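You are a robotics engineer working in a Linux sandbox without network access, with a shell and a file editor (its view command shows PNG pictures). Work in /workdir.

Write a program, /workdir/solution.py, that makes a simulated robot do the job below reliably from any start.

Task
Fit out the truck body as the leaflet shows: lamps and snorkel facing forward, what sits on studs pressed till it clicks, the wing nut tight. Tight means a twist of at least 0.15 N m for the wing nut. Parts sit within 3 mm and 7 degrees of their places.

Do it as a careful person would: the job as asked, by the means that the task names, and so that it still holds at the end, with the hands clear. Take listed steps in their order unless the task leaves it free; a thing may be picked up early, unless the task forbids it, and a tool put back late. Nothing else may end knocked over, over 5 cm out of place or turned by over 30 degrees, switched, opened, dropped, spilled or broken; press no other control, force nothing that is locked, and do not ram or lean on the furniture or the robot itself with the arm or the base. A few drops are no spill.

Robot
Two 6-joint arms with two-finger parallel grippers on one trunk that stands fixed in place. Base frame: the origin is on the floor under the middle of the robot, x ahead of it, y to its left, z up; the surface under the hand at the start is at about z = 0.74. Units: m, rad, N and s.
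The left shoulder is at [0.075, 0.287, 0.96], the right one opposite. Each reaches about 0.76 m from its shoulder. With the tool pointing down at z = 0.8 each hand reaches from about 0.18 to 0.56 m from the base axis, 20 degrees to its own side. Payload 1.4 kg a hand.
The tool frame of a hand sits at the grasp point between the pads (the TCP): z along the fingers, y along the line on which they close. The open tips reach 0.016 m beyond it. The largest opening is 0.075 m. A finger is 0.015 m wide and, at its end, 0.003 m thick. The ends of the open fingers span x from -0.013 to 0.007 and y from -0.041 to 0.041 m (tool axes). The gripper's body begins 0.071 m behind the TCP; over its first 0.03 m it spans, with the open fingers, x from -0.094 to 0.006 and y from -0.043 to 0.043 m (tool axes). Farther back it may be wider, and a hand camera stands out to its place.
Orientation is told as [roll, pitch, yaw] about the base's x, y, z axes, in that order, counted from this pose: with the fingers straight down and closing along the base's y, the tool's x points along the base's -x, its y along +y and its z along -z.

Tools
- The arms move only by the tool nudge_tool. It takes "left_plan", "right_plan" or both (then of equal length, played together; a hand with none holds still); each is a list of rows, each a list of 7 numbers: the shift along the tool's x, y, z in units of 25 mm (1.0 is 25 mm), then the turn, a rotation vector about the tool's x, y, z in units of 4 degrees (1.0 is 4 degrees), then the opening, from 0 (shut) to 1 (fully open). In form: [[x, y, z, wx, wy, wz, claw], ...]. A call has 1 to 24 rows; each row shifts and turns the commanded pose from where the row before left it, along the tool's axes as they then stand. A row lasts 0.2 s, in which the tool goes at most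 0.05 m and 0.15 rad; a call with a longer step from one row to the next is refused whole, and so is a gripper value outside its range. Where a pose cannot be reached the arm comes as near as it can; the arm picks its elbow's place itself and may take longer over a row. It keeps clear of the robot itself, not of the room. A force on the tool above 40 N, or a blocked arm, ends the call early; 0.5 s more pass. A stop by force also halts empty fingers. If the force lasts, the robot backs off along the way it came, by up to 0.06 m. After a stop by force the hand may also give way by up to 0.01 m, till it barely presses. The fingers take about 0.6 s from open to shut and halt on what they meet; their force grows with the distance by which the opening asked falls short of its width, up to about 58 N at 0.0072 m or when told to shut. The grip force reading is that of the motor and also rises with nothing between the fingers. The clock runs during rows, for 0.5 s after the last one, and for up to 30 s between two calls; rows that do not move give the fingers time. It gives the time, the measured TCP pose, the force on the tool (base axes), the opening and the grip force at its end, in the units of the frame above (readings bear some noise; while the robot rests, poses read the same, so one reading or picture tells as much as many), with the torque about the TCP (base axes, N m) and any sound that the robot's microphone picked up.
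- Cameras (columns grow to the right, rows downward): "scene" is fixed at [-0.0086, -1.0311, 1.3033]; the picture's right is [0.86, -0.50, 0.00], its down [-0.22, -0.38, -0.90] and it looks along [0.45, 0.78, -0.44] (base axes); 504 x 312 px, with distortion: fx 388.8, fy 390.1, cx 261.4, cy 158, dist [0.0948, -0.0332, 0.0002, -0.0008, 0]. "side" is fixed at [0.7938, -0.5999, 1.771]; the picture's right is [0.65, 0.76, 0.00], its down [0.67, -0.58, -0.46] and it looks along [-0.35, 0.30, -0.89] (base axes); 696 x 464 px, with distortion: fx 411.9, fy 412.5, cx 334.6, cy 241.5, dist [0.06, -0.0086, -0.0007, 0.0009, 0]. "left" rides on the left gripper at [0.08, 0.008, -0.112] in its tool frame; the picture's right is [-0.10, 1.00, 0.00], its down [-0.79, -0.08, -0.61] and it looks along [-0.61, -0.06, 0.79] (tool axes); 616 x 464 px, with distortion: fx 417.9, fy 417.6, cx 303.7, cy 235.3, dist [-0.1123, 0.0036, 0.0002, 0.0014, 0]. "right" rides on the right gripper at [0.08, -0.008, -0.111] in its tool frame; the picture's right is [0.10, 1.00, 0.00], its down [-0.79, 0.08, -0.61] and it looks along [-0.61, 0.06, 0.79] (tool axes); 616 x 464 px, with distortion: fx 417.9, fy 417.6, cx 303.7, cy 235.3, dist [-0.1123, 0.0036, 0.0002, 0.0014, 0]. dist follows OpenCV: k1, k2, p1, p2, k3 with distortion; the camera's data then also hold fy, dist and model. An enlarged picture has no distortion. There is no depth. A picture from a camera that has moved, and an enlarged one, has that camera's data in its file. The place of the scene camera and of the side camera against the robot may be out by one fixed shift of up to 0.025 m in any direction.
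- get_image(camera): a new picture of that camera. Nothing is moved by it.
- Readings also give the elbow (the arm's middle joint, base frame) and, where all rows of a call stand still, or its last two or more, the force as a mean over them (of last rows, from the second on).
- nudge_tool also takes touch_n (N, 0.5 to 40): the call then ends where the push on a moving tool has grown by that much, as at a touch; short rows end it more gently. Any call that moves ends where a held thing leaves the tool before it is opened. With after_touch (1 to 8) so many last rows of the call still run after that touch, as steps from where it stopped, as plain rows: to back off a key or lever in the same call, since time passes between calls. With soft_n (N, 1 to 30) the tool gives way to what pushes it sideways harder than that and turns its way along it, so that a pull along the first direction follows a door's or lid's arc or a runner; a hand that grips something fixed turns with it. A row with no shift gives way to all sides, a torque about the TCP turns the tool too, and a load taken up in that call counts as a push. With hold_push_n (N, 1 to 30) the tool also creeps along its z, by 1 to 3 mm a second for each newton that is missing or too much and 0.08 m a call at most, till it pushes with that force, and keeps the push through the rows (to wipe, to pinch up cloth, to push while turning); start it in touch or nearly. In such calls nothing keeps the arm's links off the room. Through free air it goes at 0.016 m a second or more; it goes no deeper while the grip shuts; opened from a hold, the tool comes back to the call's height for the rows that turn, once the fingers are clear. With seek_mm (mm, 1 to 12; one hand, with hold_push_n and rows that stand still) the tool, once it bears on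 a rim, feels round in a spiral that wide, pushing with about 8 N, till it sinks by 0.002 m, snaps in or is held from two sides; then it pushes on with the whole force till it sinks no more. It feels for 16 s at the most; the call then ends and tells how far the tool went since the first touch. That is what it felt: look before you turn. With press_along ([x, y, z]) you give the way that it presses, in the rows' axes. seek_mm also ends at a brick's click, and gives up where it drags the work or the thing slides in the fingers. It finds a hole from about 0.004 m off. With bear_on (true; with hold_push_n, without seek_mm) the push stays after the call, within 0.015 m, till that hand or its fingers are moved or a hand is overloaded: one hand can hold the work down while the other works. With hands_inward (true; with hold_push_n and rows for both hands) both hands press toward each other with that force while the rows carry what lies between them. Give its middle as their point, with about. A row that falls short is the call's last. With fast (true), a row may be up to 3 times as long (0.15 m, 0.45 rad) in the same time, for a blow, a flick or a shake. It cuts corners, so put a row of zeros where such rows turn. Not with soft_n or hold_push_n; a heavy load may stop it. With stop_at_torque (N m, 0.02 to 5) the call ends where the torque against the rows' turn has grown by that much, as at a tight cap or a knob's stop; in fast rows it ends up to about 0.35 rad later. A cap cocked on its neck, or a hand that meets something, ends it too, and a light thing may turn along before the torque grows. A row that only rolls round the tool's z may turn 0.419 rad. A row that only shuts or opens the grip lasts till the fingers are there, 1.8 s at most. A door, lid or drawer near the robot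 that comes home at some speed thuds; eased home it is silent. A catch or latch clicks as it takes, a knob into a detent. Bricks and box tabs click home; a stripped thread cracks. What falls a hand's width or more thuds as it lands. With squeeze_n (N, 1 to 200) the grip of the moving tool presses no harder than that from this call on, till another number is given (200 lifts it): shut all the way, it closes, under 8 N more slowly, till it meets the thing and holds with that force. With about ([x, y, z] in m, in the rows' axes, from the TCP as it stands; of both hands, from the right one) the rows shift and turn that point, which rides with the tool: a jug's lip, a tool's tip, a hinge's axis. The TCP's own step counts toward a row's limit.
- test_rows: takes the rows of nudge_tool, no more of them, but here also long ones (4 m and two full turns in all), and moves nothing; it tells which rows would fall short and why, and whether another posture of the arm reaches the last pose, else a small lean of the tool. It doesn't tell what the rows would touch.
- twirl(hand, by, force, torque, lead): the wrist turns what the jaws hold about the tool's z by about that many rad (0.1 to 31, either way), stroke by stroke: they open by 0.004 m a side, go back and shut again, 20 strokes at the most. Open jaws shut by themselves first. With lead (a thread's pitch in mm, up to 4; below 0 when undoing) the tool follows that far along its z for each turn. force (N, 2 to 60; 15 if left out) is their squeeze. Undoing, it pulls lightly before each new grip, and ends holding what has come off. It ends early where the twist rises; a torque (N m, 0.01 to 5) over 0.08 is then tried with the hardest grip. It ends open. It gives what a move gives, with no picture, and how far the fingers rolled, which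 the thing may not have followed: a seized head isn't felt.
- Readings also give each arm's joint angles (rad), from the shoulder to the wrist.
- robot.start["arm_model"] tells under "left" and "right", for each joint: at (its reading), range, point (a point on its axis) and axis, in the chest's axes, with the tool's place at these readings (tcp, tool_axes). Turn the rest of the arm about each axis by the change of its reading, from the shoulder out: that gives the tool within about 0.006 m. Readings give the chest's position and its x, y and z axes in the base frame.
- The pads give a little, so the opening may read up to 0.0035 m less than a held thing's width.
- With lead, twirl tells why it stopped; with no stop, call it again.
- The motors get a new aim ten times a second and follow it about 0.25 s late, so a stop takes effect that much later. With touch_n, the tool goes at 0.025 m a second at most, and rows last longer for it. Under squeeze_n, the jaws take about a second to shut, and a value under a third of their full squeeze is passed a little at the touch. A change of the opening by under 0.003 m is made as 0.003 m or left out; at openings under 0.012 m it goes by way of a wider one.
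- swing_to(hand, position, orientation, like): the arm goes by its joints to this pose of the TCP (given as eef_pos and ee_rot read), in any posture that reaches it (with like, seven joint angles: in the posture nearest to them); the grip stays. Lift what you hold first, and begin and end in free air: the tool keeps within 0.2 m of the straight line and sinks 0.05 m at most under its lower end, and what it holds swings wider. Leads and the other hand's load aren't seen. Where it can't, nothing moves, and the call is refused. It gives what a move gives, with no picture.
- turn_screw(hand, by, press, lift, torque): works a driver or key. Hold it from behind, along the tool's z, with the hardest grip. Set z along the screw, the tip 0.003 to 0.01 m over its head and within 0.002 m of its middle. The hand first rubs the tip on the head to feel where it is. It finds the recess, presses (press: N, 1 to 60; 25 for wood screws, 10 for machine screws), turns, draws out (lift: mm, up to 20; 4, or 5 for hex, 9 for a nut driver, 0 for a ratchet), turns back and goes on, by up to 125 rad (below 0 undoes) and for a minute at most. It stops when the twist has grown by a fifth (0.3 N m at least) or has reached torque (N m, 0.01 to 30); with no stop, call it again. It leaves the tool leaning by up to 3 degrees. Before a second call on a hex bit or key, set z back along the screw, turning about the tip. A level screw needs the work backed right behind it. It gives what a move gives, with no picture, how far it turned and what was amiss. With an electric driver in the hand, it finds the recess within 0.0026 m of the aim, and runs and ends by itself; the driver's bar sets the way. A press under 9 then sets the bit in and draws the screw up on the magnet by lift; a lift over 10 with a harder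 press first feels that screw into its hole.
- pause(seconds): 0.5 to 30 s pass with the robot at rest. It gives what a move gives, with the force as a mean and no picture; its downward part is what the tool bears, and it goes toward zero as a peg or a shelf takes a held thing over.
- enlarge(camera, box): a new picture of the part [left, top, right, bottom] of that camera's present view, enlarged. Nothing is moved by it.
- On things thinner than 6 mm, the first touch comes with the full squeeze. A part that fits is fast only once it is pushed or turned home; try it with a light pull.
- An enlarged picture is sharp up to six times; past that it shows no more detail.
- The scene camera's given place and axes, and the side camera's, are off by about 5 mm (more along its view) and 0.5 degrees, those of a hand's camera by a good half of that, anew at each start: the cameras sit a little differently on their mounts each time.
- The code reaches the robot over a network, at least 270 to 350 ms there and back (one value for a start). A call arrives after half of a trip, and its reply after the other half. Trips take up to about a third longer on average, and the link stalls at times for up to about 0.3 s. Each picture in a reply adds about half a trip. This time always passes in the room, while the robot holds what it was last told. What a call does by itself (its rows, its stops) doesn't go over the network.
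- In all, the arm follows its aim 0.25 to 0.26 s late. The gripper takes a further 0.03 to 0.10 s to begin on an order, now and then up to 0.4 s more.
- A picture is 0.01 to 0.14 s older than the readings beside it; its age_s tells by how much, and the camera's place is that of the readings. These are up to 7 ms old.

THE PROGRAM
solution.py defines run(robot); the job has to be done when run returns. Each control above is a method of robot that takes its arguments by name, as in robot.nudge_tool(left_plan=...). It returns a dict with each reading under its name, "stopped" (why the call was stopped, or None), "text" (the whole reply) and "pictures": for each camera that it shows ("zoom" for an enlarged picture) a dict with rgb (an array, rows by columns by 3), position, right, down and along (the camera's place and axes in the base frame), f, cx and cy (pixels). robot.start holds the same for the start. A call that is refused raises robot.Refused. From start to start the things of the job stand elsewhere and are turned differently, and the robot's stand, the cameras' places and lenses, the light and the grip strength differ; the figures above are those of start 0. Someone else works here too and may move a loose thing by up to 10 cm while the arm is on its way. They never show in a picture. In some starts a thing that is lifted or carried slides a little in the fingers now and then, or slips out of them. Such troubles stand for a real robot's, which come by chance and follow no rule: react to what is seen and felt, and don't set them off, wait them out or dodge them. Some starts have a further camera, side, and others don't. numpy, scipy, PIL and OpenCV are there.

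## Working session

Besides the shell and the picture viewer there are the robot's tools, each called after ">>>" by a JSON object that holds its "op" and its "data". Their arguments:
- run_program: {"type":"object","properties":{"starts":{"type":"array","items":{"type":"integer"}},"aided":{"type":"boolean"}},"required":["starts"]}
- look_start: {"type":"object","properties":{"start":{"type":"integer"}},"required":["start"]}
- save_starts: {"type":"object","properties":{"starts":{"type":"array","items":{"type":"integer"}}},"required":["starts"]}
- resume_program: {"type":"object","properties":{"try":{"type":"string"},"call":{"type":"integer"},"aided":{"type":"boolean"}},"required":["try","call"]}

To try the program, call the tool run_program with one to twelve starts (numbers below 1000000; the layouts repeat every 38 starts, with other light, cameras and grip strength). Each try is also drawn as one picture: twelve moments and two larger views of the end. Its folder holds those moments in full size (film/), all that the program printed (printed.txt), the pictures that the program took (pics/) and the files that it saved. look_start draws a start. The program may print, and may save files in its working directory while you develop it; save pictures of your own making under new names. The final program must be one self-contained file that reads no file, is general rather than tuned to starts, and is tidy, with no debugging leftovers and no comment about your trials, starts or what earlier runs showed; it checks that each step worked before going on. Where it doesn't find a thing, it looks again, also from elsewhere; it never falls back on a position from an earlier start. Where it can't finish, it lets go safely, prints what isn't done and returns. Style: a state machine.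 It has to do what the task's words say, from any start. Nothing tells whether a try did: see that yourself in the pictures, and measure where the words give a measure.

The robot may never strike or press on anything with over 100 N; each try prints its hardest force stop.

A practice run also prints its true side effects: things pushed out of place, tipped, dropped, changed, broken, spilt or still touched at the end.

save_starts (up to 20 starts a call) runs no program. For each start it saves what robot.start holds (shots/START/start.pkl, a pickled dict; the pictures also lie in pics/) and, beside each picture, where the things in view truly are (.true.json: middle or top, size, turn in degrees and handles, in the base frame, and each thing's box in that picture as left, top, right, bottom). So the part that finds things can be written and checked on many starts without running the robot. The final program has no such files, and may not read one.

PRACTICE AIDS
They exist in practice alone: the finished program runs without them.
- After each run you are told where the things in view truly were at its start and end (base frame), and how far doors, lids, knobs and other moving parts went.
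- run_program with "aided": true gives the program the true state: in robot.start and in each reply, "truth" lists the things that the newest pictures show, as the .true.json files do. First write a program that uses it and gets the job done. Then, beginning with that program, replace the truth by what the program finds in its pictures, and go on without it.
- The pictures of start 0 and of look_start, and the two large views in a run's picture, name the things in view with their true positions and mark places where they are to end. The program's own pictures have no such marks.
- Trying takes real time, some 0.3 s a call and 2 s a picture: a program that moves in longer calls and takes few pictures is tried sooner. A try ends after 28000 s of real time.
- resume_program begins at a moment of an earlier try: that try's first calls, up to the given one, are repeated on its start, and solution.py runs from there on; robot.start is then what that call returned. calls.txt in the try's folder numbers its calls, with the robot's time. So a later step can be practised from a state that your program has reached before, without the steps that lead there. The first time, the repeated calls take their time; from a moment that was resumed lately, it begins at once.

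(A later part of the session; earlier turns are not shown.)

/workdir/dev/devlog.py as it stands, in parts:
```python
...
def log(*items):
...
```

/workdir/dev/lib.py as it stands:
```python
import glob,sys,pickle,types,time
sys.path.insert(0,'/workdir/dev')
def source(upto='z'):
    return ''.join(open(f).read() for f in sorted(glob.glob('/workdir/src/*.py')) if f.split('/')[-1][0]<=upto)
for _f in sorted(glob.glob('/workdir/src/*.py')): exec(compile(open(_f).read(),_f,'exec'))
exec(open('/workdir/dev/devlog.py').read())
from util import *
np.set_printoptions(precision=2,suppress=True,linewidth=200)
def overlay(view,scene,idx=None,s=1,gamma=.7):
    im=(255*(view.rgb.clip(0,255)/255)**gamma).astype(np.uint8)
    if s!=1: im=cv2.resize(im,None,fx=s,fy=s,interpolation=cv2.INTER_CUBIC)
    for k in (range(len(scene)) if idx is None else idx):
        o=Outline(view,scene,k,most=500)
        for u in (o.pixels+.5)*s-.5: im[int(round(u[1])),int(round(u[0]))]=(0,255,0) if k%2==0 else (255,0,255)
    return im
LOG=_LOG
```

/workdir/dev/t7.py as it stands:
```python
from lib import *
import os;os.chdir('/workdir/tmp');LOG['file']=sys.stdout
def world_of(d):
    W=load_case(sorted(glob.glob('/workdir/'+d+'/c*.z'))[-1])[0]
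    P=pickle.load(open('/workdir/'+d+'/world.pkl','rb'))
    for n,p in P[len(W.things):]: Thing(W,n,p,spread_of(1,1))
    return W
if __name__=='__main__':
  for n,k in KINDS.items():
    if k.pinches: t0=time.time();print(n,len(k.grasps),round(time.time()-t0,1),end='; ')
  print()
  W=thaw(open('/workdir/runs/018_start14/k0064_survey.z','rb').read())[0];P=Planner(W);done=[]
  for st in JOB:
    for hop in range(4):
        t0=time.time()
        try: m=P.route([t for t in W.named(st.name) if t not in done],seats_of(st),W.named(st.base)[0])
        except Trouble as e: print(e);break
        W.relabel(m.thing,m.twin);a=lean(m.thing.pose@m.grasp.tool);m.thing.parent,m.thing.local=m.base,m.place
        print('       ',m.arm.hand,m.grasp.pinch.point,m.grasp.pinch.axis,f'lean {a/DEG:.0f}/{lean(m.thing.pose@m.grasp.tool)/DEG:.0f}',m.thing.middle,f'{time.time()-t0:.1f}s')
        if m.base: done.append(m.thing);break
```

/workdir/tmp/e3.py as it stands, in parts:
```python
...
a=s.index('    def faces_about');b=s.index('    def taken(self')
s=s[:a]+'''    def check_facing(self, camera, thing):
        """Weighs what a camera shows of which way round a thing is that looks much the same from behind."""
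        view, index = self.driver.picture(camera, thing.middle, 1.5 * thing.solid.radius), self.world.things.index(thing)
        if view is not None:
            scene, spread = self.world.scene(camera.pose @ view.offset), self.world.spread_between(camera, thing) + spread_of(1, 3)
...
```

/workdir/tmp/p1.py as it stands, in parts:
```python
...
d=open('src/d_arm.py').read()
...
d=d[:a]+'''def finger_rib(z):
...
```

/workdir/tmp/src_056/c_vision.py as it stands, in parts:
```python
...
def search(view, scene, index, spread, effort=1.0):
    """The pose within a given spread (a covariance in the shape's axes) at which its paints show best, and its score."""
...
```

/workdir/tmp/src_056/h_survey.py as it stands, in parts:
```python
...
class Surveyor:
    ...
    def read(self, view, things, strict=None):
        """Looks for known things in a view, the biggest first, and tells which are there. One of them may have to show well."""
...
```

```bash
cd /workdir; grep -E "snorkel" runs/056_start65/log.txt | grep -vE "^ *[0-9.]+ scan" | cut -c1-200 | head -50; grep -E "^ *[0-9.]+ scan" runs/056_start65/log.txt | cut -c1-200 | head -30
```

```text
   0.0   identify left ('rack', 'tyre', 'snorkel') [0.43 0.23 0.75] tyre q 0.76 l 1.59 shown 0.77 room 35.19 [0.44 0.24 0.76]
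   0.0   identify left ('rack', 'tyre', 'snorkel') [0.46 -0.07 0.75] rack q 0.53 l 1.55 shown 0.24 room -27.35 [0.53 -0.03 0.76]
   0.0   identify left ('rack', 'tyre', 'snorkel') [0.54 0.05 0.75] rack q 0.43 l 1.73 shown 0.18 room -17.95 [0.54 -0.02 0.76]
   0.0   identify right ('rack', 'tyre', 'snorkel') [0.62 -0.52 0.75] rack q 0.52 l 1.99 shown 0.40 room 30.84 [0.60 -0.57 0.76]
   0.0   identify right ('rack', 'tyre', 'snorkel') [0.45 -0.36 0.75] rack q 0.58 l 1.75 shown 0.14 room -18.40 [0.52 -0.34 0.76]
   0.0   identify right ('rack', 'tyre', 'snorkel') [0.25 0.05 0.75] snorkel q 0.59 l 1.58 shown 1.00 room 31.50 [0.25 0.07 0.75]
   0.0    see right snorkel wide 0.60 224.12 20.01 [0.25 0.84 -0.59 -1.41 -0.14 -4.81]
   0.0   identify right ('rack', 'tyre', 'snorkel') [0.46 -0.07 0.75] rack q 0.40 l 1.64 shown 0.06 room -28.00 [0.54 -0.03 0.76]
 125.9    see left snorkel  0.37 221.15 6.44 [1.85 4.18 -0.08 0.18 0.11 -0.05]
 125.9   identify left ('rack', 'tyre', 'snorkel') [0.24 0.23 0.75] rack q 0.46 l 1.04 shown 0.33 room 40.00 [0.18 0.24 0.76]
 125.9   identify left ('rack', 'tyre', 'snorkel') [0.55 0.05 0.75] rack q 0.58 l 1.66 shown 0.27 room -27.04 [0.53 -0.03 0.76]
 125.9   identify left ('rack', 'tyre', 'snorkel') [0.46 -0.06 0.75] rack q 0.52 l 1.58 shown 0.25 room -28.00 [0.52 -0.03 0.76]
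 125.9   identify left ('rack', 'tyre', 'snorkel') [0.44 -0.36 0.75] rack q 0.43 l 1.34 shown 0.21 room -17.25 [0.51 -0.37 0.76]
 201.4   identify left ('rack', 'tyre', 'snorkel') [0.22 0.31 0.75] rack q 0.42 l 0.66 shown 0.51 room 40.00 [0.18 0.32 0.76]
 201.4   identify left ('rack', 'tyre', 'snorkel') [0.52 0.05 0.75] rack q 0.60 l 1.77 shown 0.15 room -27.20 [0.53 -0.03 0.76]
 234.1   identify right ('rack', 'tyre', 'snorkel') [0.59 -0.55 0.75] rack q 0.78 l 2.13 shown 0.68 room 40.00 [0.60 -0.58 0.76]
 234.1   identify right ('rack', 'tyre', 'snorkel') [0.20 -0.58 0.75] snorkel q 0.40 l 1.97 shown 1.00 room 40.00 [0.20 -0.59 0.75]
 234.1   identify right ('rack', 'tyre', 'snorkel') [0.24 -0.21 0.75] rack q 0.46 l 0.80 shown 0.37 room 40.00 [0.18 -0.20 0.76]
 234.1   identify right ('rack', 'tyre', 'snorkel') [0.35 -0.62 0.75] snorkel q 0.87 l 1.95 shown 1.00 room 40.00 [0.36 -0.62 0.75]
 234.1   identify right ('rack', 'tyre', 'snorkel') [0.44 -0.35 0.75] rack q 0.48 l 1.47 shown 0.17 room -16.67 [0.52 -0.37 0.76]
 265.6   identify right ('rack', 'tyre', 'snorkel') [0.59 -0.58 0.75] rack q 0.81 l 2.09 shown 0.93 room 40.00 [0.60 -0.59 0.76]
 540.8    see left snorkel  0.33 125.70 7.09 [-1.68 0.69 1.01 -1.79 1.71 -0.40]
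 760.6    see right snorkel  0.29 164.34 7.96 [-0.92 -0.41 0.41 0.09 1.93 1.46]
1232.1    see right snorkel  0.44 163.21 16.56 [0.19 -0.89 0.35 -0.79 -0.17 -3.50]
1398.7    see right snorkel  0.13 65.08 2.34 [-1.69 2.22 -2.89 -0.12 -0.05 0.20]
1546.5    see left snorkel  0.54 90.51 29.19 [1.49 -1.49 -0.84 -2.14 -3.52 -0.27]
1571.7    see left snorkel  0.16 102.84 12.64 [-1.72 0.47 -0.61 0.45 1.94 -0.43]
1597.9    see left snorkel  0.24 161.98 4.35 [1.78 -2.14 -1.84 -0.27 0.13 0.09]
1632.5    see right snorkel  0.18 38.25 0.11 [-0.40 -0.39 0.08 -0.24 0.46 0.07]
1658.8    see right snorkel  0.11 201.15 12.86 [1.22 -1.82 3.48 1.11 -0.57 0.16]
1795.8    see left snorkel  0.07 160.22 4.56 [-1.04 -0.18 0.90 -0.41 0.87 -0.31]
1829.8    see right snorkel  0.14 211.46 7.80 [-2.04 0.99 -1.15 -0.76 0.97 -0.39]
1857.3    see right snorkel  0.18 181.68 3.63 [0.28 0.29 0.89 0.69 -0.32 0.13]
2023.9    see left snorkel  0.27 220.26 13.07 [-0.10 2.62 1.56 0.07 -1.24 -0.02]
2035.7    see right snorkel  0.20 229.34 46.96 [-0.37 -2.72 2.08 0.85 -1.50 -0.18]
2055.8    see left snorkel  0.18 107.56 2.13 [-1.07 1.85 1.01 0.16 0.04 -0.01]
2142.5    see left snorkel  0.20 219.94 21.08 [-1.15 -1.14 -0.22 0.15 -0.10 -0.25]
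2164.7    see right snorkel  0.21 161.50 34.94 [-1.75 2.27 -0.87 0.28 -0.88 0.12]
2219.8    see right snorkel  0.12 171.74 4.50 [-1.15 1.52 1.51 0.19 0.92 -0.13]
2287.4 PLAN snorkel direct inf best inf further 0.00 take inf final 0.24 121
2287.4 PLAN rescue snorkel 1.08 6.63
2287.4 TAKE snorkel left [-0.55 1.92 42.00] [-0.96 -0.27 0.05] lean 12.00 q [-0.88 0.65 1.93 0.66 1.75 0.74]
2300.7    see left snorkel  0.15 198.86 2.89 [-0.85 0.70 0.10 0.24 0.41 -0.25]
2300.7    see left snorkel  0.19 197.06 3.14 [-0.72 -0.36 -0.37 -0.04 0.60 -0.21]
2300.7    see left snorkel wide 0.17 198.85 0.07 [-1.09 0.03 0.08 -0.05 0.64 -0.13]
2300.7 TROUBLE fetch the snorkel is not where it was
2318.2   identify right ('rack', 'tyre', 'snorkel') [0.19 -0.07 0.75] rack q 0.34 l 1.53 shown 0.30 room 40.00 [0.16 -0.10 0.76]
2331.1   identify left ('rack', 'tyre', 'snorkel') [0.24 -0.08 0.75] snorkel q 0.58 l 1.76 shown 1.00 room 40.00 [0.24 -0.06 0.77]
2331.1   identify left ('rack', 'tyre', 'snorkel') [0.19 0.24 0.75] snorkel q 0.46 l 1.12 shown 1.00 room 23.49 [0.20 0.26 0.78]
2331.1   identify left ('rack', 'tyre', 'snorkel') [0.34 0.01 0.75] tyre q 0.36 l 1.72 shown 0.18 room -26.38 [0.35 -0.03 0.76]
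   0.0 scan left [-0.78 -0.49 2.04 1.25 1.67 -0.83] 45.38 188.28 ['rack', 'lamp', 'bull bar']
 125.9 scan left [-0.12 -0.66 1.95 1.33 1.81 -1.02] 29.40 165.77 ['rack', 'lamp', 'bull bar']
 201.4 scan right [-0.41 -0.44 2.01 1.44 1.57 -0.15] 29.93 140.78 ['rack', 'lamp', 'bull bar']
 234.1 scan right [-0.56 0.10 1.70 1.16 1.55 0.20] 25.32 131.43 ['rack', 'bull bar']
1984.6 scan right [-0.57 0.19 1.49 1.17 1.52 1.60] 38.60 99.92 ['board']
1991.8 scan right [-0.89 -0.05 1.62 1.32 1.52 1.07] 15.55 67.11 ['board']
1998.4 scan left [-0.06 -0.18 1.78 1.22 1.60 -0.31] 8.29 53.90 ['board']
2008.3 scan right [-0.33 0.01 1.48 1.41 1.52 0.87] 6.89 46.85 ['board']
2013.8 scan left [-0.51 -0.23 1.74 1.32 1.56 0.55] 6.58 41.00 ['board']
2023.9 scan right [0.85 0.29 1.15 1.34 1.58 -0.84] 5.66 35.41 ['board']
2035.7 scan right [-0.79 -0.39 2.02 1.09 1.65 -1.62] 4.24 30.59 ['board']
2046.5 scan left [-0.37 -0.09 1.55 1.20 1.51 1.82] 3.23 26.99 ['board']
2055.8 scan left [0.69 0.16 1.55 1.38 1.57 1.79] 2.96 24.24 ['board']
2064.7 scan right [-0.55 -0.36 1.71 1.28 1.68 -1.38] 2.43 21.72 ['board']
2087.4 scan right [-0.60 0.44 1.35 1.23 1.55 0.44] 39.52 100.14 ['board']
2095.6 scan right [-0.80 -0.04 1.90 1.09 1.52 1.28] 16.89 66.55 ['board']
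2104.4 scan right [0.95 0.52 0.88 1.40 1.53 0.52] 8.81 52.20 ['board']
2118.3 scan left [0.32 -0.46 1.94 1.17 1.46 1.65] 5.76 44.70 ['board']
2124.4 scan left [-0.63 -0.40 1.77 1.18 1.46 0.98] 4.98 39.81 ['board']
2142.5 scan right [-0.89 -0.28 1.98 1.17 1.54 0.28] 5.78 35.58 ['board']
2147.9 scan right [-0.35 0.10 1.45 1.20 1.56 -0.28] 4.58 30.66 ['board']
2155.9 scan right [0.81 0.12 1.37 1.23 1.57 -0.43] 3.40 26.77 ['board']
2164.7 scan right [-0.61 -0.30 1.67 1.31 1.66 -1.57] 3.03 23.88 ['board']
2300.7 scan right [1.04 0.03 1.71 1.27 1.56 -0.76] 39.67 94.83 ['snorkel']
2318.2 scan left [-0.28 -0.56 2.16 1.08 1.48 0.90] 13.36 61.11 ['snorkel']
2331.1 scan left [0.35 -0.53 2.00 1.18 1.44 1.62] 7.88 49.76 ['snorkel']
2348.9 scan right [-0.48 0.21 1.38 1.21 1.55 0.23] 7.26 43.06 ['snorkel']
2369.7 scan left [-0.45 -0.17 1.66 1.35 1.54 0.95] 5.94 36.89 ['snorkel']
2376.7 scan right [-0.66 -0.36 1.91 1.41 1.55 0.13] 4.37 31.84 ['snorkel']
2390.2 scan right [0.45 -0.15 1.80 1.32 1.52 1.79] 3.71 28.12 ['snorkel']
```

```bash
cd /workdir; cat > tmp/t17.py <<'E'
import re,glob,collections,numpy as np,sys
acc=collections.defaultdict(list)
for f in sorted(glob.glob('runs/05[3-9]_*/log.txt')+glob.glob('runs/06*/log.txt')):
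    L=open(f).read().splitlines()
    for i,l in enumerate(L):
        m=re.match(r"\s*([\d.]+)\s+identify (\w+) \(.*?\) \[.*?\] (.+) q ([\d.]+) l ([-\d.]+) shown ([\d.]+) room ([-\d.]+) \[(.*)\]",l)
        if not m: continue
        nxt=[x for x in L[i+1:i+3] if f' see {m[2]} {m[3]} ' in x]
        if nxt and m[3]!='truck':
            q2=float(re.search(r' (?:wide)? (\d\.\d+) ',nxt[0])[1])
            acc[m[3]].append((float(m[4]),q2,f[5:-8],m[1]))
for n,v in acc.items():
    v.sort();print(n,len(v),'q pct',np.percentile([a[0] for a in v],(10,25,50)).round(2),'low:',' '.join(f'{a[0]}({a[2][4:]}@{a[3][:-2]})' for a in v if a[0]<.68))
E
python tmp/t17.py
```

```text
board 55 q pct [0.72 0.78 0.81] low: 0.6(start65@2069) 0.63(start65@2174)
cooler 26 q pct [0.81 0.84 0.86] low: 
extinguisher 23 q pct [0.67 0.7  0.72] low: 0.64(start55@0) 0.65(start51@0) 0.67(start57@133)
tyre 24 q pct [0.75 0.76 0.76] low: 
case 25 q pct [0.77 0.81 0.83] low: 
water can 26 q pct [0.79 0.82 0.84] low: 
lamp 98 q pct [0.8  0.81 0.83] low: 
winch 22 q pct [0.72 0.74 0.77] low: 
rack 27 q pct [0.74 0.77 0.79] low: 0.63(start58@46)
snorkel 23 q pct [0.78 0.82 0.85] low: 0.58(start65@2615) 0.59(start65@0)
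bull bar 25 q pct [0.65 0.66 0.7 ] low: 0.58(start3@1050) 0.59(start3@1202) 0.64(start65@265) 0.66(start53@2209) 0.66(start53@63) 0.66(start60@73) 0.66(start15@2875) 0.67(start48@0) 0.67(start51@0)
fuel can 25 q pct [0.76 0.8  0.81] low: 
nut 28 q pct [0.81 0.82 0.83] low: 
pallet 1 q pct [0.15 0.15 0.15] low: 0.15(start4@0)
```

```bash
cd /workdir; cat > tmp/t18.py <<'E'
import re,glob,collections,numpy as np,sys
# runs of low-quality sightings per loose thing (single kinds only)
allq=collections.defaultdict(list)
for f in sorted(glob.glob('runs/05[4-9]_*/log.txt')+glob.glob('runs/06*/log.txt')):
    L=open(f).read().splitlines();seq=collections.defaultdict(list);fitted=set()
    for l in L:
        m=re.match(r"\s*([\d.]+)\s+see (\w+) (.+?) (wide)? (\d\.\d+) ([\d.]+) ([\d.]+)",l)
        if ' FIT ' in l: fitted.add(re.search(r'FIT (.+?) (left|right)',l)[1])
        if m and m[3] not in fitted and m[3] not in('lamp','board','truck','leaflet'): seq[m[3]].append((float(m[1]),float(m[5]),float(m[6])));allq[m[3]].append(float(m[5]))
    for n,s in seq.items():
        run=[]
        for t,q,ln in s+[(9e9,1,0)]:
            if q<.35: run.append((t,q,ln))
            elif q>=.45:
                if len({r[0] for r in run})>=2: print(f[5:-8],n,' '.join(f'{r[0]:.0f}:{r[1]}/{r[2]:.0f}' for r in run[:7]),'then',t,q)
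                run=[]
for n,v in allq.items(): print(n,len(v),np.percentile(v,(2,5,10,25,50)).round(2))
E
python tmp/t18.py
```

```text
054_start15 tyre 3639:0.34/95 3775:0.32/245 then 3839.4 0.46
054_start22 water can 1362:0.22/86 1520:0.21/38 then 1577.2 0.78
054_start22 water can 1705:0.22/91 1734:0.19/53 1794:0.13/70 then 1895.9 0.8
054_start22 water can 2074:0.12/99 2097:0.2/118 2188:0.15/51 2217:0.1/113 then 2294.1 0.79
054_start22 water can 2477:0.17/109 2501:0.13/113 2560:0.19/117 then 2672.2 0.81
054_start22 water can 2742:0.16/108 2767:0.15/111 2790:0.17/39 2842:0.15/51 2866:0.18/117 then 2909.9 0.81
054_start22 water can 2920:0.21/128 2951:0.1/136 then 2966.7 0.79
054_start22 cooler 464:0.13/179 483:0.17/282 then 501.7 0.75
054_start22 cooler 2382:0.2/281 2477:0.09/44 then 2672.2 0.69
054_start22 nut 464:0.12/106 483:0.07/112 then 513.3 0.67
054_start22 nut 1362:0.15/115 1520:0.16/107 then 1627.9 0.77
054_start22 nut 1705:0.15/114 1794:0.1/116 then 1895.9 0.65
054_start22 nut 2074:0.16/79 2097:0.13/115 2217:0.24/56 then 2294.1 0.84
054_start22 nut 2382:0.08/122 2477:0.16/53 2501:0.11/111 then 2672.2 0.7
054_start22 nut 2742:0.1/48 2767:0.09/117 2790:0.12/115 2899:0.11/112 2920:0.06/118 2945:0.1/114 2951:0.1/70 then 2975.1 0.71
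054_start22 extinguisher 2074:0.08/139 2126:0.12/150 then 2294.1 0.7
054_start22 extinguisher 2477:0.1/146 2588:0.1/145 then 2691.9 0.72
054_start22 extinguisher 2742:0.16/144 2866:0.11/76 then 2909.9 0.7
054_start22 pallet 464:0.24/90 483:0.22/169 494:0.29/229 then 513.3 0.67
054_start22 pallet 781:0.18/217 806:0.29/72 then 843.3 0.77
054_start22 pallet 1362:0.2/187 1520:0.2/189 then 1609.9 0.61
054_start22 pallet 1705:0.26/185 1794:0.21/104 then 1903.3 0.65
054_start22 pallet 2074:0.21/189 2097:0.24/188 2217:0.2/21 then 2294.1 0.78
054_start22 pallet 2477:0.21/191 2501:0.19/192 then 2672.2 0.68
054_start22 pallet 2742:0.21/190 2767:0.22/190 2790:0.2/83 2866:0.0/0 2899:0.22/214 2920:0.22/190 2945:0.19/122 then 2975.1 0.64
054_start22 pallet 3172:0.24/175 3206:0.08/33 then 3211.4 0.77
054_start22 case 163:0.06/113 410:0.25/272 410:0.31/273 then 410.5 0.82
054_start22 winch 163:0.12/283 333:0.02/85 513:0.06/314 524:0.06/269 545:0.34/270 594:0.1/277 616:0.11/270 then 719.5 0.72
054_start22 winch 2666:0.26/227 2686:0.22/228 2700:0.28/16 2707:0.13/192 2893:0.21/207 2899:0.19/228 2905:0.19/232 then 9000000000.0 1
054_start22 tyre 163:0.13/415 290:0.18/674 333:0.13/641 483:0.3/475 502:0.13/618 524:0.19/257 538:0.19/636 then 925.5 0.69
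054_start22 tyre 954:0.21/670 998:0.17/624 1127:0.18/349 1189:0.15/724 1193:0.16/524 1226:0.17/609 1313:0.1/219 then 1361.5 0.66
054_start22 tyre 1896:0.14/666 1981:0.13/699 2022:0.24/245 2053:0.22/415 then 2073.7 0.46
054_start22 tyre 2294:0.14/655 2351:0.19/654 2370:0.17/112 then 2381.9 0.78
054_start22 tyre 2436:0.15/545 2448:0.12/161 then 2476.9 0.53
054_start22 tyre 2692:0.19/638 2724:0.19/546 2731:0.15/556 then 2742.2 0.46
054_start22 tyre 2967:0.17/670 3053:0.34/740 3064:0.14/478 3094:0.15/676 3098:0.14/630 3138:0.27/292 3155:0.15/654 then 3172.4 0.73
054_start22 tyre 3211:0.15/631 3222:0.18/652 3255:0.16/646 3271:0.14/141 3280:0.15/720 3497:0.16/235 3626:0.27/97 then 9000000000.0 1
054_start22 snorkel 3375:0.08/233 3458:0.18/230 then 3580.4 0.86
054_start22 bull bar 3292:0.21/87 3375:0.09/229 then 3421.6 0.7
054_start22 fuel can 1678:0.07/55 1794:0.13/96 then 1903.3 0.81
054_start22 fuel can 2126:0.08/97 2217:0.07/125 then 2294.1 0.78
054_start22 fuel can 2477:0.03/86 2588:0.09/88 then 2672.2 0.79
054_start22 fuel can 2742:0.11/87 2790:0.15/106 then 2909.9 0.78
054_start22 fuel can 2920:0.07/182 2945:0.07/197 then 2966.7 0.81
054_start3 cooler 2224:0.31/218 2333:0.08/89 then 2448.4 0.89
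054_start30 pallet 1534:0.17/39 1691:0.02/100 then 1729.0 0.83
054_start4 water can 374:0.01/37 443:0.09/25 501:0.04/61 then 777.9 0.79
055_start53 fuel can 2028:0.3/23 2423:0.16/7 then 2513.6 0.54
055_start58 water can 89:0.22/44 121:0.24/45 then 187.4 0.82
055_start60 case 292:0.05/173 341:0.04/264 341:0.04/262 341:0.05/262 then 348.6 0.81
056_start40 snorkel 1176:0.32/84 1409:0.26/88 then 1925.2 0.88
056_start40 pallet 1752:0.21/250 1822:0.15/13 1892:0.3/246 3029:0.27/156 then 3085.6 0.69
056_start54 cooler 2385:0.23/18 2549:0.31/101 then 2623.2 0.63
056_start57 snorkel 1263:0.34/179 1876:0.32/178 1876:0.33/177 then 1876.2 0.57
056_start63 bull bar 2054:0.05/40 2181:0.31/46 then 2391.1 0.59
056_start65 snorkel 541:0.33/126 761:0.29/164 1399:0.13/65 then 1546.5 0.54
056_start65 snorkel 1572:0.16/103 1598:0.24/162 1632:0.18/38 1659:0.11/201 1796:0.07/160 1830:0.14/211 1857:0.18/182 then 2615.6 0.58
cooler 788 [0.21 0.47 0.64 0.75 0.81]
extinguisher 661 [0.11 0.55 0.63 0.7  0.74]
tyre 839 [0.15 0.18 0.44 0.67 0.72]
case 604 [0.33 0.61 0.72 0.78 0.82]
water can 636 [0.15 0.23 0.69 0.77 0.81]
winch 737 [0.13 0.22 0.58 0.7  0.75]
pallet 1018 [0.2  0.34 0.55 0.73 0.81]
rack 433 [0.26 0.45 0.62 0.73 0.78]
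snorkel 810 [0.12 0.22 0.65 0.79 0.84]
bull bar 866 [0.21 0.45 0.56 0.64 0.69]
fuel can 725 [0.09 0.53 0.72 0.77 0.8 ]
nut 801 [0.11 0.37 0.59 0.74 0.81]
```

```bash
cd /workdir; awk '$1>3735 && $1<3850' runs/056_start40/log.txt | grep -vE "see |grid|->|finger|case" | cut -c1-170; echo; awk '$1>3320 && $1<3430' runs/056_start47/log.txt | grep -vE "see |grid|->|finger|case" | cut -c1-170
```

```text
3743.0   !! nudge_tool stopped in row 22 (left hand): the torque grew by the amount asked; the commanded pose is now the measured one ['stopped in row 22 (left hand): the
3743.0   stroke 12 False M [-0.12 -0.05 0.07] F [-1 0.40 0.60] w 12.20 12.20 turned 84.07
3744.7    tighten M [0.01 -0.32 0.49] F [-7 0.20 0.30] w 12.20
3748.0     nut [0.06 0.47 0.18] 19.40
3750.6 == keep 1500 16 tight wall 4405 cpu 386 span [-0.20 -0.68 0.41 0.60]
3753.4 == keep 1501 17  wall 4406 cpu 386 span [-0.20 -0.68 0.41 0.60]
3753.4 PLAN tow [5.05 4.95 4.85 4.75 4.69 4.82 5.08 5.16 2.16]
3753.4 TAKE truck left (-125, -92.4, 80) [0 1 0] lean 22.44 q [0.22 0.12 2.32 0.81 1.97 1.80]
3771.6   settled 0 1.72
3778.6     trim 11.02 [-14 45 0 -34 0 -4] [1 9 -7 10 3 3]
3780.4     trim 10.76 [-12 39 4 -39 0 -3] [3 4 -2 3 8 5]
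3782.2     trim 10.30 [-10 37 4 -39 -5 -5] [0 3 -3 3 1 3]
3784.2     trim 10.14 [-10 36 4 -40 -6 -7] [2 3 -1 1 4 3]
3786.0     trim 9.77 [-11 34 4 -39 -9 -9] [0 4 -4 3 2 5]
3786.0   settled 5 9.57
3786.0 TROUBLE tow the left arm does not get where it should
3790.2 == keep 1517 17  wall 4431 cpu 388 span [-0.20 -0.68 0.41 0.60]
3790.2 PLAN tow [5.05 4.95 4.85 4.75 4.69 4.82 5.11 5.46 3.64]
3790.2 TAKE truck left (-125, -92.4, 80) [0 1 0] lean 22.43 q [0.22 0.12 2.32 0.80 1.98 1.79]
3802.7     trim 6.50 [0 -26 0 0 -12 -16] [-3 -27 0 -4 -16 -19]
3802.7   settled 1 0.97
3808.5     trim 9.63 [-13 30 8 -18 0 2] [1 2 -1 2 4 2]
3810.3     trim 9.15 [-12 29 8 -19 -3 2] [1 2 -1 1 2 1]
3812.2     trim 8.84 [-12 28 8 -18 -5 1] [1 3 -2 2 2 3]
3814.1     trim 8.55 [-12 26 8 -18 -6 -1] [1 3 0 1 3 -0]
3815.9     trim 7.87 [-11 24 8 -18 -9 -1] [1 2 -1 2 3 1]
3815.9   settled 5 7.68
3815.9 TROUBLE tow the left arm does not get where it should
3820.1 == keep 1533 17  wall 4456 cpu 391 span [-0.20 -0.68 0.41 0.60]
3820.1 PLAN tow [5.05 4.95 4.85 4.75 4.69 4.81 5.11 5.46 4.09]
3820.1 TAKE truck left (-105, 92.4, 80) [0 1 0] lean 37.43 q [0.19 0.79 1.36 1.14 2.23 1.79]
3831.5   adrift [28.39 -37.78 2.63 24.10 6.07 10.91]
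3840.4   adrift [26.36 -7.43 -17.45 31.43 2.23 3.02]
3843.4     trim 15.56 [33 -15 -4 21 0 0] [26 -4 -5 10 0 -1]
3845.2     trim 6.10 [9 -9 -3 13 0 -2] [2 -4 -3 11 0 -1]
3845.2   settled 2 3.84

3321.3   stroke 13 False M [-0.07 -0.55 0.50] F [0.63 0.18 0.73] w 14.70 14.70 turned 355.37
3322.9    tighten M [-0.07 -0.57 0.67] F [-8.70 -2.40 -0.40] w 14.50
3326.2     nut [0.19 0.52 0.21] 25.69
3328.4 == keep 1325 16 tight wall 4182 cpu 386 span [-0.15 -0.74 0.46 0.53]
3331.1 == keep 1326 17  wall 4183 cpu 386 span [-0.15 -0.74 0.46 0.53]
3331.1 PLAN tow [4.82 4.77 4.87 5.14 5.17 5.07 2.08]
3331.1 TAKE truck left (-125, -92.4, 80) [0 1 0] lean 22.43 q [-0.13 0.14 2.29 0.61 1.93 1.40]
3352.2   settled 0 0.84
3358.8     trim 9.65 [-10 33 3 -28 2 -4] [-0 2 -0 -1 4 -2]
3360.6     trim 9.06 [-9 32 3 -27 -1 -1] [0 0 1 -1 1 -0]
3362.4     trim 8.88 [-9 31 3 -27 -2 -1] [1 1 -0 -0 3 1]
3364.2     trim 8.61 [-9 30 3 -26 -4 -1] [0 1 -0 0 2 0]
3366.3     trim 8.48 [-9 30 3 -26 -5 -1] [1 1 -0 1 3 -0]
3366.3   settled 5 8.33
3366.3 TROUBLE tow the left arm does not get where it should
3370.6 == keep 1343 17  wall 4210 cpu 389 span [-0.15 -0.74 0.46 0.53]
3370.6 PLAN tow [4.82 4.77 4.89 5.15 5.38 5.74 3.56]
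3370.6 TAKE truck left (-125, -92.4, 80) [0 1 0] lean 22.42 q [-0.13 0.14 2.29 0.60 1.94 1.39]
3382.2     trim 6.30 [10 -18 0 0 -4 -6] [7 -19 -0 -5 -10 -9]
3382.2   settled 1 1.40
3388.0     trim 8.85 [-8 31 4 -21 -6 -4] [2 1 0 -0 5 1]
3389.8     trim 8.59 [-8 33 0 -16 -10 -4] [0 2 -1 0 2 -1]
3391.7     trim 8.22 [-7 28 4 -20 -11 -3] [1 0 0 -1 4 -0]
3393.5     trim 8.15 [-7 28 3 -19 -14 -2] [0 1 0 -1 0 0]
3395.3     trim 7.81 [-7 26 3 -19 -14 -2] [1 0 -0 1 1 -1]
3395.3   settled 5 7.85
3395.3 TROUBLE tow the left arm does not get where it should
3399.3 == keep 1359 17  wall 4234 cpu 391 span [-0.15 -0.74 0.46 0.53]
3399.3 PLAN tow [4.82 4.77 4.88 5.15 5.38 5.74 4.33]
3399.3 TAKE truck left (-228.9, 0, 80) [1 0 0] lean 7.50 q [0.13 0.51 1.81 0.67 1.55 0.11]
3409.3   adrift [5.44 -35.30 -13.44 -0.89 24.16 8.79]
3418.9   adrift [5.69 -30.94 -15.04 31.89 1.65 0.45]
3420.7     trim 14.46 [0 -36 -8 27 -6 -2] [-5 -43 -2 23 -27 -15]
3420.7   settled 1 1.51
3425.4     trim 4.83 [0 -9 -5 2 -3 2] [-4 -1 -6 -1 -19 3]
3427.3     trim 3.21 [0 -7 -1 7 10 -3] [-4 -4 -0 2 6 -8]
3427.3   settled 2 1.68
3429.4   shut 5.10 of 5.00 56.50 [-0.73 -0.90 1.61 -1.21 -0.25 -0.17]
```

```bash
cd /workdir; cat tmp/t7.py; python tmp/t7.py 056_start40 3770-3790; ls runs/056_start40 | grep -E "^v.*jpg" | awk -F_ '$2>3760 && $2<3790' | tr '\n' ' '
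```

```text
exec(open('/workdir/dev/lib.py').read())
import glob
run=sys.argv[1];T=pickle.load(open(f'/workdir/runs/{run}/trace.pkl','rb'))
for a in sys.argv[2:]:
    t0,t1=map(float,a.split('-'))
    for e in T:
        if t0<=e['t']<=t1:
            h=e['hand'];q,aim,_,F,w=e[h];o='left' if h=='right' else 'right'
            print(e['t'],e['control'][:5],h,'q',q,'aim-q',((aim-q)*1e3).round(),'F',F,'tcp',forward(h,q)[:3,3].round(3).tolist(),'shy',round(shyness(forward(h,aim)[None])[0]*1e3),'other',forward(o,e[o][0])[:3,3])
    print()
3771.6 nudge left q [0.25 0.08 2.29 0.89 1.97 1.82] aim-q [-3.  2. -0. -5. -0. -7.] F [-0.6 -0.1  0. ] tcp [0.297, 0.333, 0.846] shy 40 other [ 0.23 -0.53  1.09]
3775.6 nudge left q [0.23 0.09 2.32 0.85 1.98 1.8 ] aim-q [-14.  30.  11. -43.  -2. -13.] F [-5.7  6.3 10.4] tcp [0.295, 0.329, 0.839] shy 40 other [ 0.24 -0.53  1.09]
3778.6 nudge left q [0.23 0.1  2.31 0.86 1.98 1.81] aim-q [-19.  35.  10. -48.  -3. -11.] F [-7.9  6.1 11.2] tcp [0.295, 0.328, 0.838] shy 40 other [ 0.24 -0.53  1.09]
3780.4 nudge left q [0.24 0.1  2.31 0.86 1.99 1.81] aim-q [-21.  36.   9. -48.  -8. -13.] F [-9.3  6.8 10.6] tcp [0.295, 0.328, 0.838] shy 40 other [ 0.24 -0.53  1.09]
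3782.2 nudge left q [0.24 0.1  2.31 0.86 1.99 1.82] aim-q [-19.  37.  10. -51.  -7. -14.] F [-8.2  5.5 10.3] tcp [0.295, 0.327, 0.838] shy 40 other [ 0.24 -0.53  1.09]
3784.2 nudge left q [0.24 0.11 2.31 0.86 1.99 1.82] aim-q [-22.  39.   9. -51. -12. -18.] F [-7.4  6.4 10.8] tcp [0.295, 0.327, 0.838] shy 40 other [ 0.24 -0.53  1.09]
3786.0 nudge left q [0.24 0.11 2.3  0.87 2.   1.82] aim-q [-22.  38.  13. -56. -14. -22.] F [-6.7  8.5 12.6] tcp [0.295, 0.327, 0.837] shy 40 other [ 0.24 -0.53  1.09]
3787.5 nudge left q [0.24 0.11 2.3  0.87 2.   1.83] aim-q [-15.  12.   7. -18.  -7. -13.] F [-3.1  7.3  6.1] tcp [0.295, 0.327, 0.838] shy 40 other [ 0.24 -0.53  1.09]

v463_3766_left.jpg v464_3766_left.jpg v465_3771_left.jpg v466_3775_left.jpg 
```

```bash
cd /workdir; export OMP_NUM_THREADS=1; rm -f tmp/a.png; python dev/sh.py runs/056_start40 463-466 2 620; grep -n "def hand_balls" -B32 -A22 src/d_arm.py | sed -n 1,110p; grep -n "def cooler" -A8 src/b_shapes.py
```

```text
89-def read_posture(reply, hand):
90-    """The joints' coarse readings (the left arm counts three the other way round), refined by the pose that is read."""
91-    q = np.delete(reply[hand + '_joint angles'], 2)
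92-    q = q if hand == 'right' else q * (-1, 1, 1, 1, -1, -1) + (0, 0, 0, 0, np.pi, 0)
93-    weights = np.repeat((7, 1), 3)
94-    slopes, miss = weights[:, None] * jacobian(hand, q), weights * step_of(inv(forward(hand, q)) @ read_pose(reply, hand))
95-    return q + np.linalg.solve(slopes.T @ slopes + np.eye(6), slopes.T @ miss)
96-
97-
98-# ---------------------------------------------------------------- keeping clear
99-
100-def finger_rib(z):
101-    """How far back the finger on the tool's +y side reaches at a height, and how thick it is in front and there (mm)."""
102-    return [np.interp(z, (-60, 16), ends) for ends in ((-94, -6.2), (26, 2.9), (18, 2.4))]
103-
104-
105-def finger_balls():
106-    """Points on its edges and its outer face."""
107-    points = []
108-    for z in (16, 12, 8, 3, -2, -8, -15, -23, -31, -40, -50, -60, -74):
109-        back, thick, thin = finger_rib(z)
110-        points += [(5.8, 0, z, 0), (back, 0, z, 0), *np.linspace((5.8, thick, z, 0), (back, thin, z, 0), 2 + int((5.8 - back) / 19))]
111-    return MM * np.array(points)
112-
113-
114-FINGER_BALLS = finger_balls()
115-FINGER_FACE = MM * np.float32([(x, 0, z, 0) for z in range(15, -61, -3) for x in np.arange(7, finger_rib(z)[0] - 3, -3)])
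116-PALM_BALLS = MM * np.array([(x, y, -82, 13) for x in (-83, -64, -44, -24, -5) for y in (-36, -12, 12, 36)] +
117-                           [(-44, 0, z, 32) for z in (-110, -135, -165)] + [(-85, y, -108, 22) for y in (-14, 14)] +
118-                           [(87, 0, -121, 24), (58, 0, -131, 14), (34, 0, -128, 14), (10, 0, -120, 16)])
119-
120-
121:def hand_balls(opening):
122-    fingers = FINGER_BALLS + (0, opening / 2, 0, 0)
123-    return np.vstack([fingers, fingers * (1, -1, 1, 1), PALM_BALLS])
124-
125-
126-def sweeps(tools, openings, sway=0.025):
127-    """Balls for the space that hands need to get to some poses, with their fingers open so wide and swaying about their tips."""
128-    balls = np.array([hand_balls(0), hand_balls(1)])
129-    tips, rim = balls[0, :, 2] > 0.01, (balls[0, :, 3] > 0.02) | (balls[0, :, 3] > 0) & (np.abs(balls[0, :, 1]) > 0.03)
130-    balls[..., 3] += sway * np.hypot(balls[..., 0], balls[..., 2] - 0.016)
131-    trail = [balls[:, which] - (0, 0, back * MM, 0) for which, backs in ((tips, (6, 12, 20, 30, 40)), (rim, (14, 28, 40))) for back in backs]
132-    shut, wide = np.float32(np.hstack([balls] + trail))
133-    return placed(tools, shut + np.float32(np.minimum(openings, OPEN))[:, None, None] * (wide - shut))
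134-
135-
136-def link_balls(hand, q):
137-    """Balls along the arm from the middle of the upper arm to the wrist."""
138-    points, axes, _ = chain(hand, q)
139-    spots = [points[..., k, :] + share * (points[..., k + 1, :] - points[..., k, :])
140-             for k, shares in ((1, (0.6, 0.8, 1)), (2, (0.2, 0.4, 0.6, 0.8, 1)), (3, (0.5, 1))) for share in shares]
141-    spots = np.stack(spots + [points[..., 4, :] - 0.035 * axes[..., 4, :]], -2)
142-    return np.concatenate([spots, np.full(spots.shape[:-1] + (1,), 0.042)], -1)
143-
155:def cooler():
156-    seam = 28.2
157-    return [(rounded(slab(34.1, 50.1, 0, seam + 1), 0.5), 'teal', 'outline'), (rounded(slab(34.8, 50.9, seam, 36.3), 2.0), 'white', 'outline')]
158-
159-
160-def extinguisher():
161-    radius = 6.7
162-    return [(lathe([(radius, 0), (radius, 33.4), (5.7, 36.9), (2.2, 39.8)]), 'red', 'outline'),
163-            (disc(radius + 1 / 10, (16.4, 29.0)), 'white', 'outline'), (disc(2.4, (39, 44), sides=12), 'steel', 'none'),
```

View /workdir/tmp/a.png

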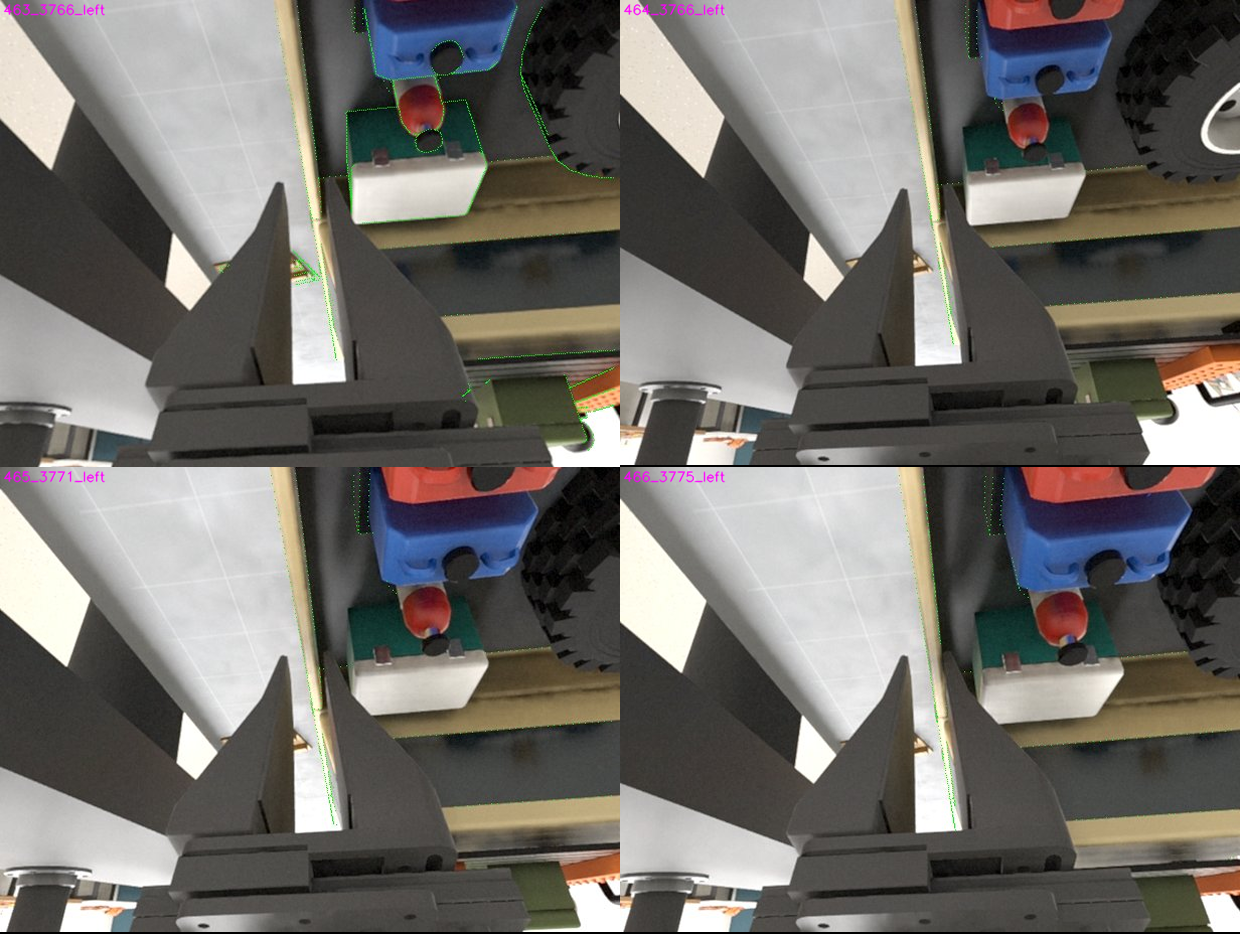

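```bash
cd /workdir; export OMP_NUM_THREADS=1; grep -n "def clearance" -B48 -A22 src/a_geometry.py src/b_shapes.py src/c_vision.py src/d_arm.py | cut -d- -f3- | head -120; grep -n "def finger()" -A22 src/b_shapes.py;  grep -n "def rack" -A16 src/b_shapes.py; ls runs/056_start40 | grep "^j15"
```

```text
             for k, shares in ((1, (0.6, 0.8, 1)), (2, (0.2, 0.4, 0.6, 0.8, 1)), (3, (0.5, 1))) for share in shares]
    spots = np.stack(spots + [points[..., 4, :] - 0.035 * axes[..., 4, :]], -2)
    return np.concatenate([spots, np.full(spots.shape[:-1] + (1,), 0.042)], -1)


def placed(tools, balls):
    """Sets of balls that ride on poses."""
    turn = np.swapaxes(tools, -1, -2).astype(balls.dtype)
    offset = turn[..., 3:, :].copy()
    turn[..., 3, :3] = offset[..., 3] = 0
    return balls @ turn + offset


class Solid(Shape):
    """A shape with a table of distances from its surface, and with points that stand for that surface."""

    def __init__(self, pieces):
        super().__init__(pieces)
        self.step = step = float(np.clip(self.radius / 100, 0.7 * MM, 2 * MM if len(pieces) > 9 else 6 * MM))
        self.origin, self.half = self.corners.min(0) - 5 * step, self.corners.max(0) - self.middle
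        size = np.ceil((self.corners.max(0) - self.origin) / step).astype(int) + 6
        near = np.full(size, np.inf, np.float32)
        for hull in self.hulls:
            low, high = (((end - self.origin) / step).astype(int) for end in (hull.corners.min(0), hull.corners.max(0)))
            cell = tuple(slice(a - 3, b + 5) for a, b in zip(low, high))
            x, y, z = (self.origin[k] + step * index.astype(np.float32) for k, index in enumerate(np.ogrid[cell]))
            near[cell] = np.minimum(near[cell], functools.reduce(np.maximum, (a * x + b * y + d + c * z for a, b, c, d in hull.planes)))
        far = step * ndimage.distance_transform_edt(near > step / 2)
        self.field = np.where(far > 2 * step, far, np.minimum(near, far + step / 2)).astype(np.float32)
        cloud = np.vstack([self.corners, self.origin + step * np.argwhere(np.abs(near) < step / 2)[::7]])
        cloud = cloud[self.gaps(np.c_[cloud, np.zeros(len(cloud))].T, np.eye(4)) > -step]
        chosen, spread = [], norm(cloud - self.middle, axis=1)
        for _ in range(int(np.clip(self.radius / MM * 1.5, 50, 300))):
            chosen.append(cloud[spread.argmax()])
            spread = np.minimum(spread, norm(cloud - chosen[-1], axis=1))
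        self.balls = np.c_[chosen, np.zeros(len(chosen))]

    def gaps(self, balls, place):
        """How far some balls, one in each column, are from the solid at a pose."""
        into = np.float32(place[:3, :3].T / self.step)
        index = into @ balls[:3] - np.float32(into @ place[:3, 3] + self.origin / self.step)[:, None]
        inside = np.minimum(np.maximum(index, 0), np.float32(self.field.shape)[:, None] - 1)
        beyond, value = self.step * np.sqrt(((index - inside) ** 2).sum(0)), self.field[tuple((inside + 0.5).astype(np.intp))]
        close = np.flatnonzero(np.abs(np.maximum(value, beyond) - balls[3]) < 3 * self.step)
        value[close] = ndimage.map_coordinates(self.field, inside[:, close], order=1)
        return np.where(beyond > 0, np.hypot(value, beyond), value) - balls[3]


src/d_arm.py:188:def clearance(balls, obstacles, floor=TABLE_Z, enough=0.04):
    """For each set of balls, its least distance from the table and from a list of (solid, pose)."""
    x, y, z, radii = flat = np.ascontiguousarray(balls.reshape(-1, 4).T, np.float32)
    bottoms, places = z - radii, np.array([place for _, place in obstacles]).reshape(-1, 4, 4)
    boxes = np.array([(solid.middle, solid.half) for solid, _ in obstacles]).reshape(-1, 2, 3)
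    middles = (places[:, :3, :3] * boxes[:, :1]).sum(2) + places[:, :3, 3]
    halves = (np.abs(places[:, :3, :3]) * boxes[:, 1:]).sum(2) + enough
    low, high = flat.min(1, initial=9), flat.max(1, initial=-9)
    least = np.minimum(bottoms - floor, enough)
    for k in np.flatnonzero(((middles + halves > low[:3] - high[3]) & (middles - halves < high[:3] + high[3])).all(1)):
        middle, half = middles[k].tolist(), halves[k].tolist()
        near = np.flatnonzero((bottoms < middle[2] + half[2]) & (np.abs(y - middle[1]) - radii < half[1]))
        near = near[np.abs(x[near] - middle[0]) - radii[near] < half[0]]
        if len(near):
            least[near] = np.minimum(least[near], obstacles[k][0].gaps(flat[:, near], places[k]))
    return least.reshape(balls.shape[:-1]).min(-1).astype(float)
194:def finger():
195-    """The finger on the tool's +y side, when shut."""
196-    base, knee, tip, front = -59.9, -8.1, 16.1, 5.6
197-    back_knee, back_tip = -25.0, -6.1
198-    ribs = [((front, 2.8, tip - 1), (back_tip, 2.2, tip)), ((front, 6.4, knee), (back_knee, 5.0, knee)),
199-            ((front, 15.9, -32.2), (-38.8, 8.0, -30.6)), ((front, 26.6, base), (-64.0, 17.3, base))]
200-    pieces = [(np.array([(x, y * outer, z) for x, y, z in lower + upper for outer in (0, 1)]), 'finger', 'outline')
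201-              for lower, upper in zip(ribs, ribs[1:])]
202-    return pieces + [(box((-94, front), (0, 21), (-71.0, base)), 'finger', 'none')]
203-
204-
205-def palm():
206-    return [(box((-80, -8), (-48, 48), (-92, -78)), 'finger', 'none'), (box((-80, 5), (-45, 45), (-80, -68)), 'finger', 'none'),
207-            (disc(29, (-200, -90), at=(-44, 0, 0), sides=12), 'finger', 'none')]
208-
209-
210-def stand():
211-    """The robot's own table, mast and shoulders."""
212-    return [(box((-90, 165), (-437, 437), (815, 865)), 'black', 'none'), (disc(45, (860, 1500), at=(-10, 0, 0), sides=8), 'black', 'none')] + \
213-           [(disc(55, (860, 1010), at=(65, side * 300, 0), sides=8), 'black', 'none') for side in SIDES]
91:def rack():
92-    deck, under, middle, rear, foot = 11.3, 8.2, -10.5, -52.8, 13.5
93-    pieces = [(slab(135.9, 156.7, under, deck), 'black', 'outline')]
94-    for side in SIDES:
95-        pieces += [(slab(foot, foot, 0, under) + (x, side * y, 0), 'black', 'outline') for x, y in ((rear, 58), (rear + 843 / 10, 48))]
96-        pieces += [(disc(2.7, (-1 / 20, 1), at=(x, side * y, 0), sides=12), 'shade', 'outline') for x, y in ((rear, 58), (rear + 843 / 10, 48))]  # dev
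97-        pieces += [(corners, 'black', 'outline') for corners in hoop(51.2, 29.3, deck, 9.5, 2.6, 0, (-12.1, side * 76.8, 0))]
98-        pieces += [stud(59.4, side * y, deck, True) for y in (19.0, 56.9)]
99-        pieces += [stud(middle + way * 29.0, side * 46.9, deck) for way in SIDES] + [stud(-10.4 + side * 16.0, 0, deck)]
100-    return pieces
101-
102-
103-def lamp():
104-    middle, rim = (0, 0, 18.6), 9.9
105-    return [(slab(13.4, 13.4, 0, 9.5), 'black', 'outline'),
106-            (lathe([(4.8, -7.0), (7.5, -4), (9.2, -1), (rim, 2), (rim, 7.0)], 0, middle, 32), 'black', 'outline'),
107-            (disc(9.0, (6, 7.3), 0, middle, 32), 'yellow', 'outline')]
j1500_16tight.z
j1501_17.z
j1517_17.z
j1533_17.z
j1593_17.z
```

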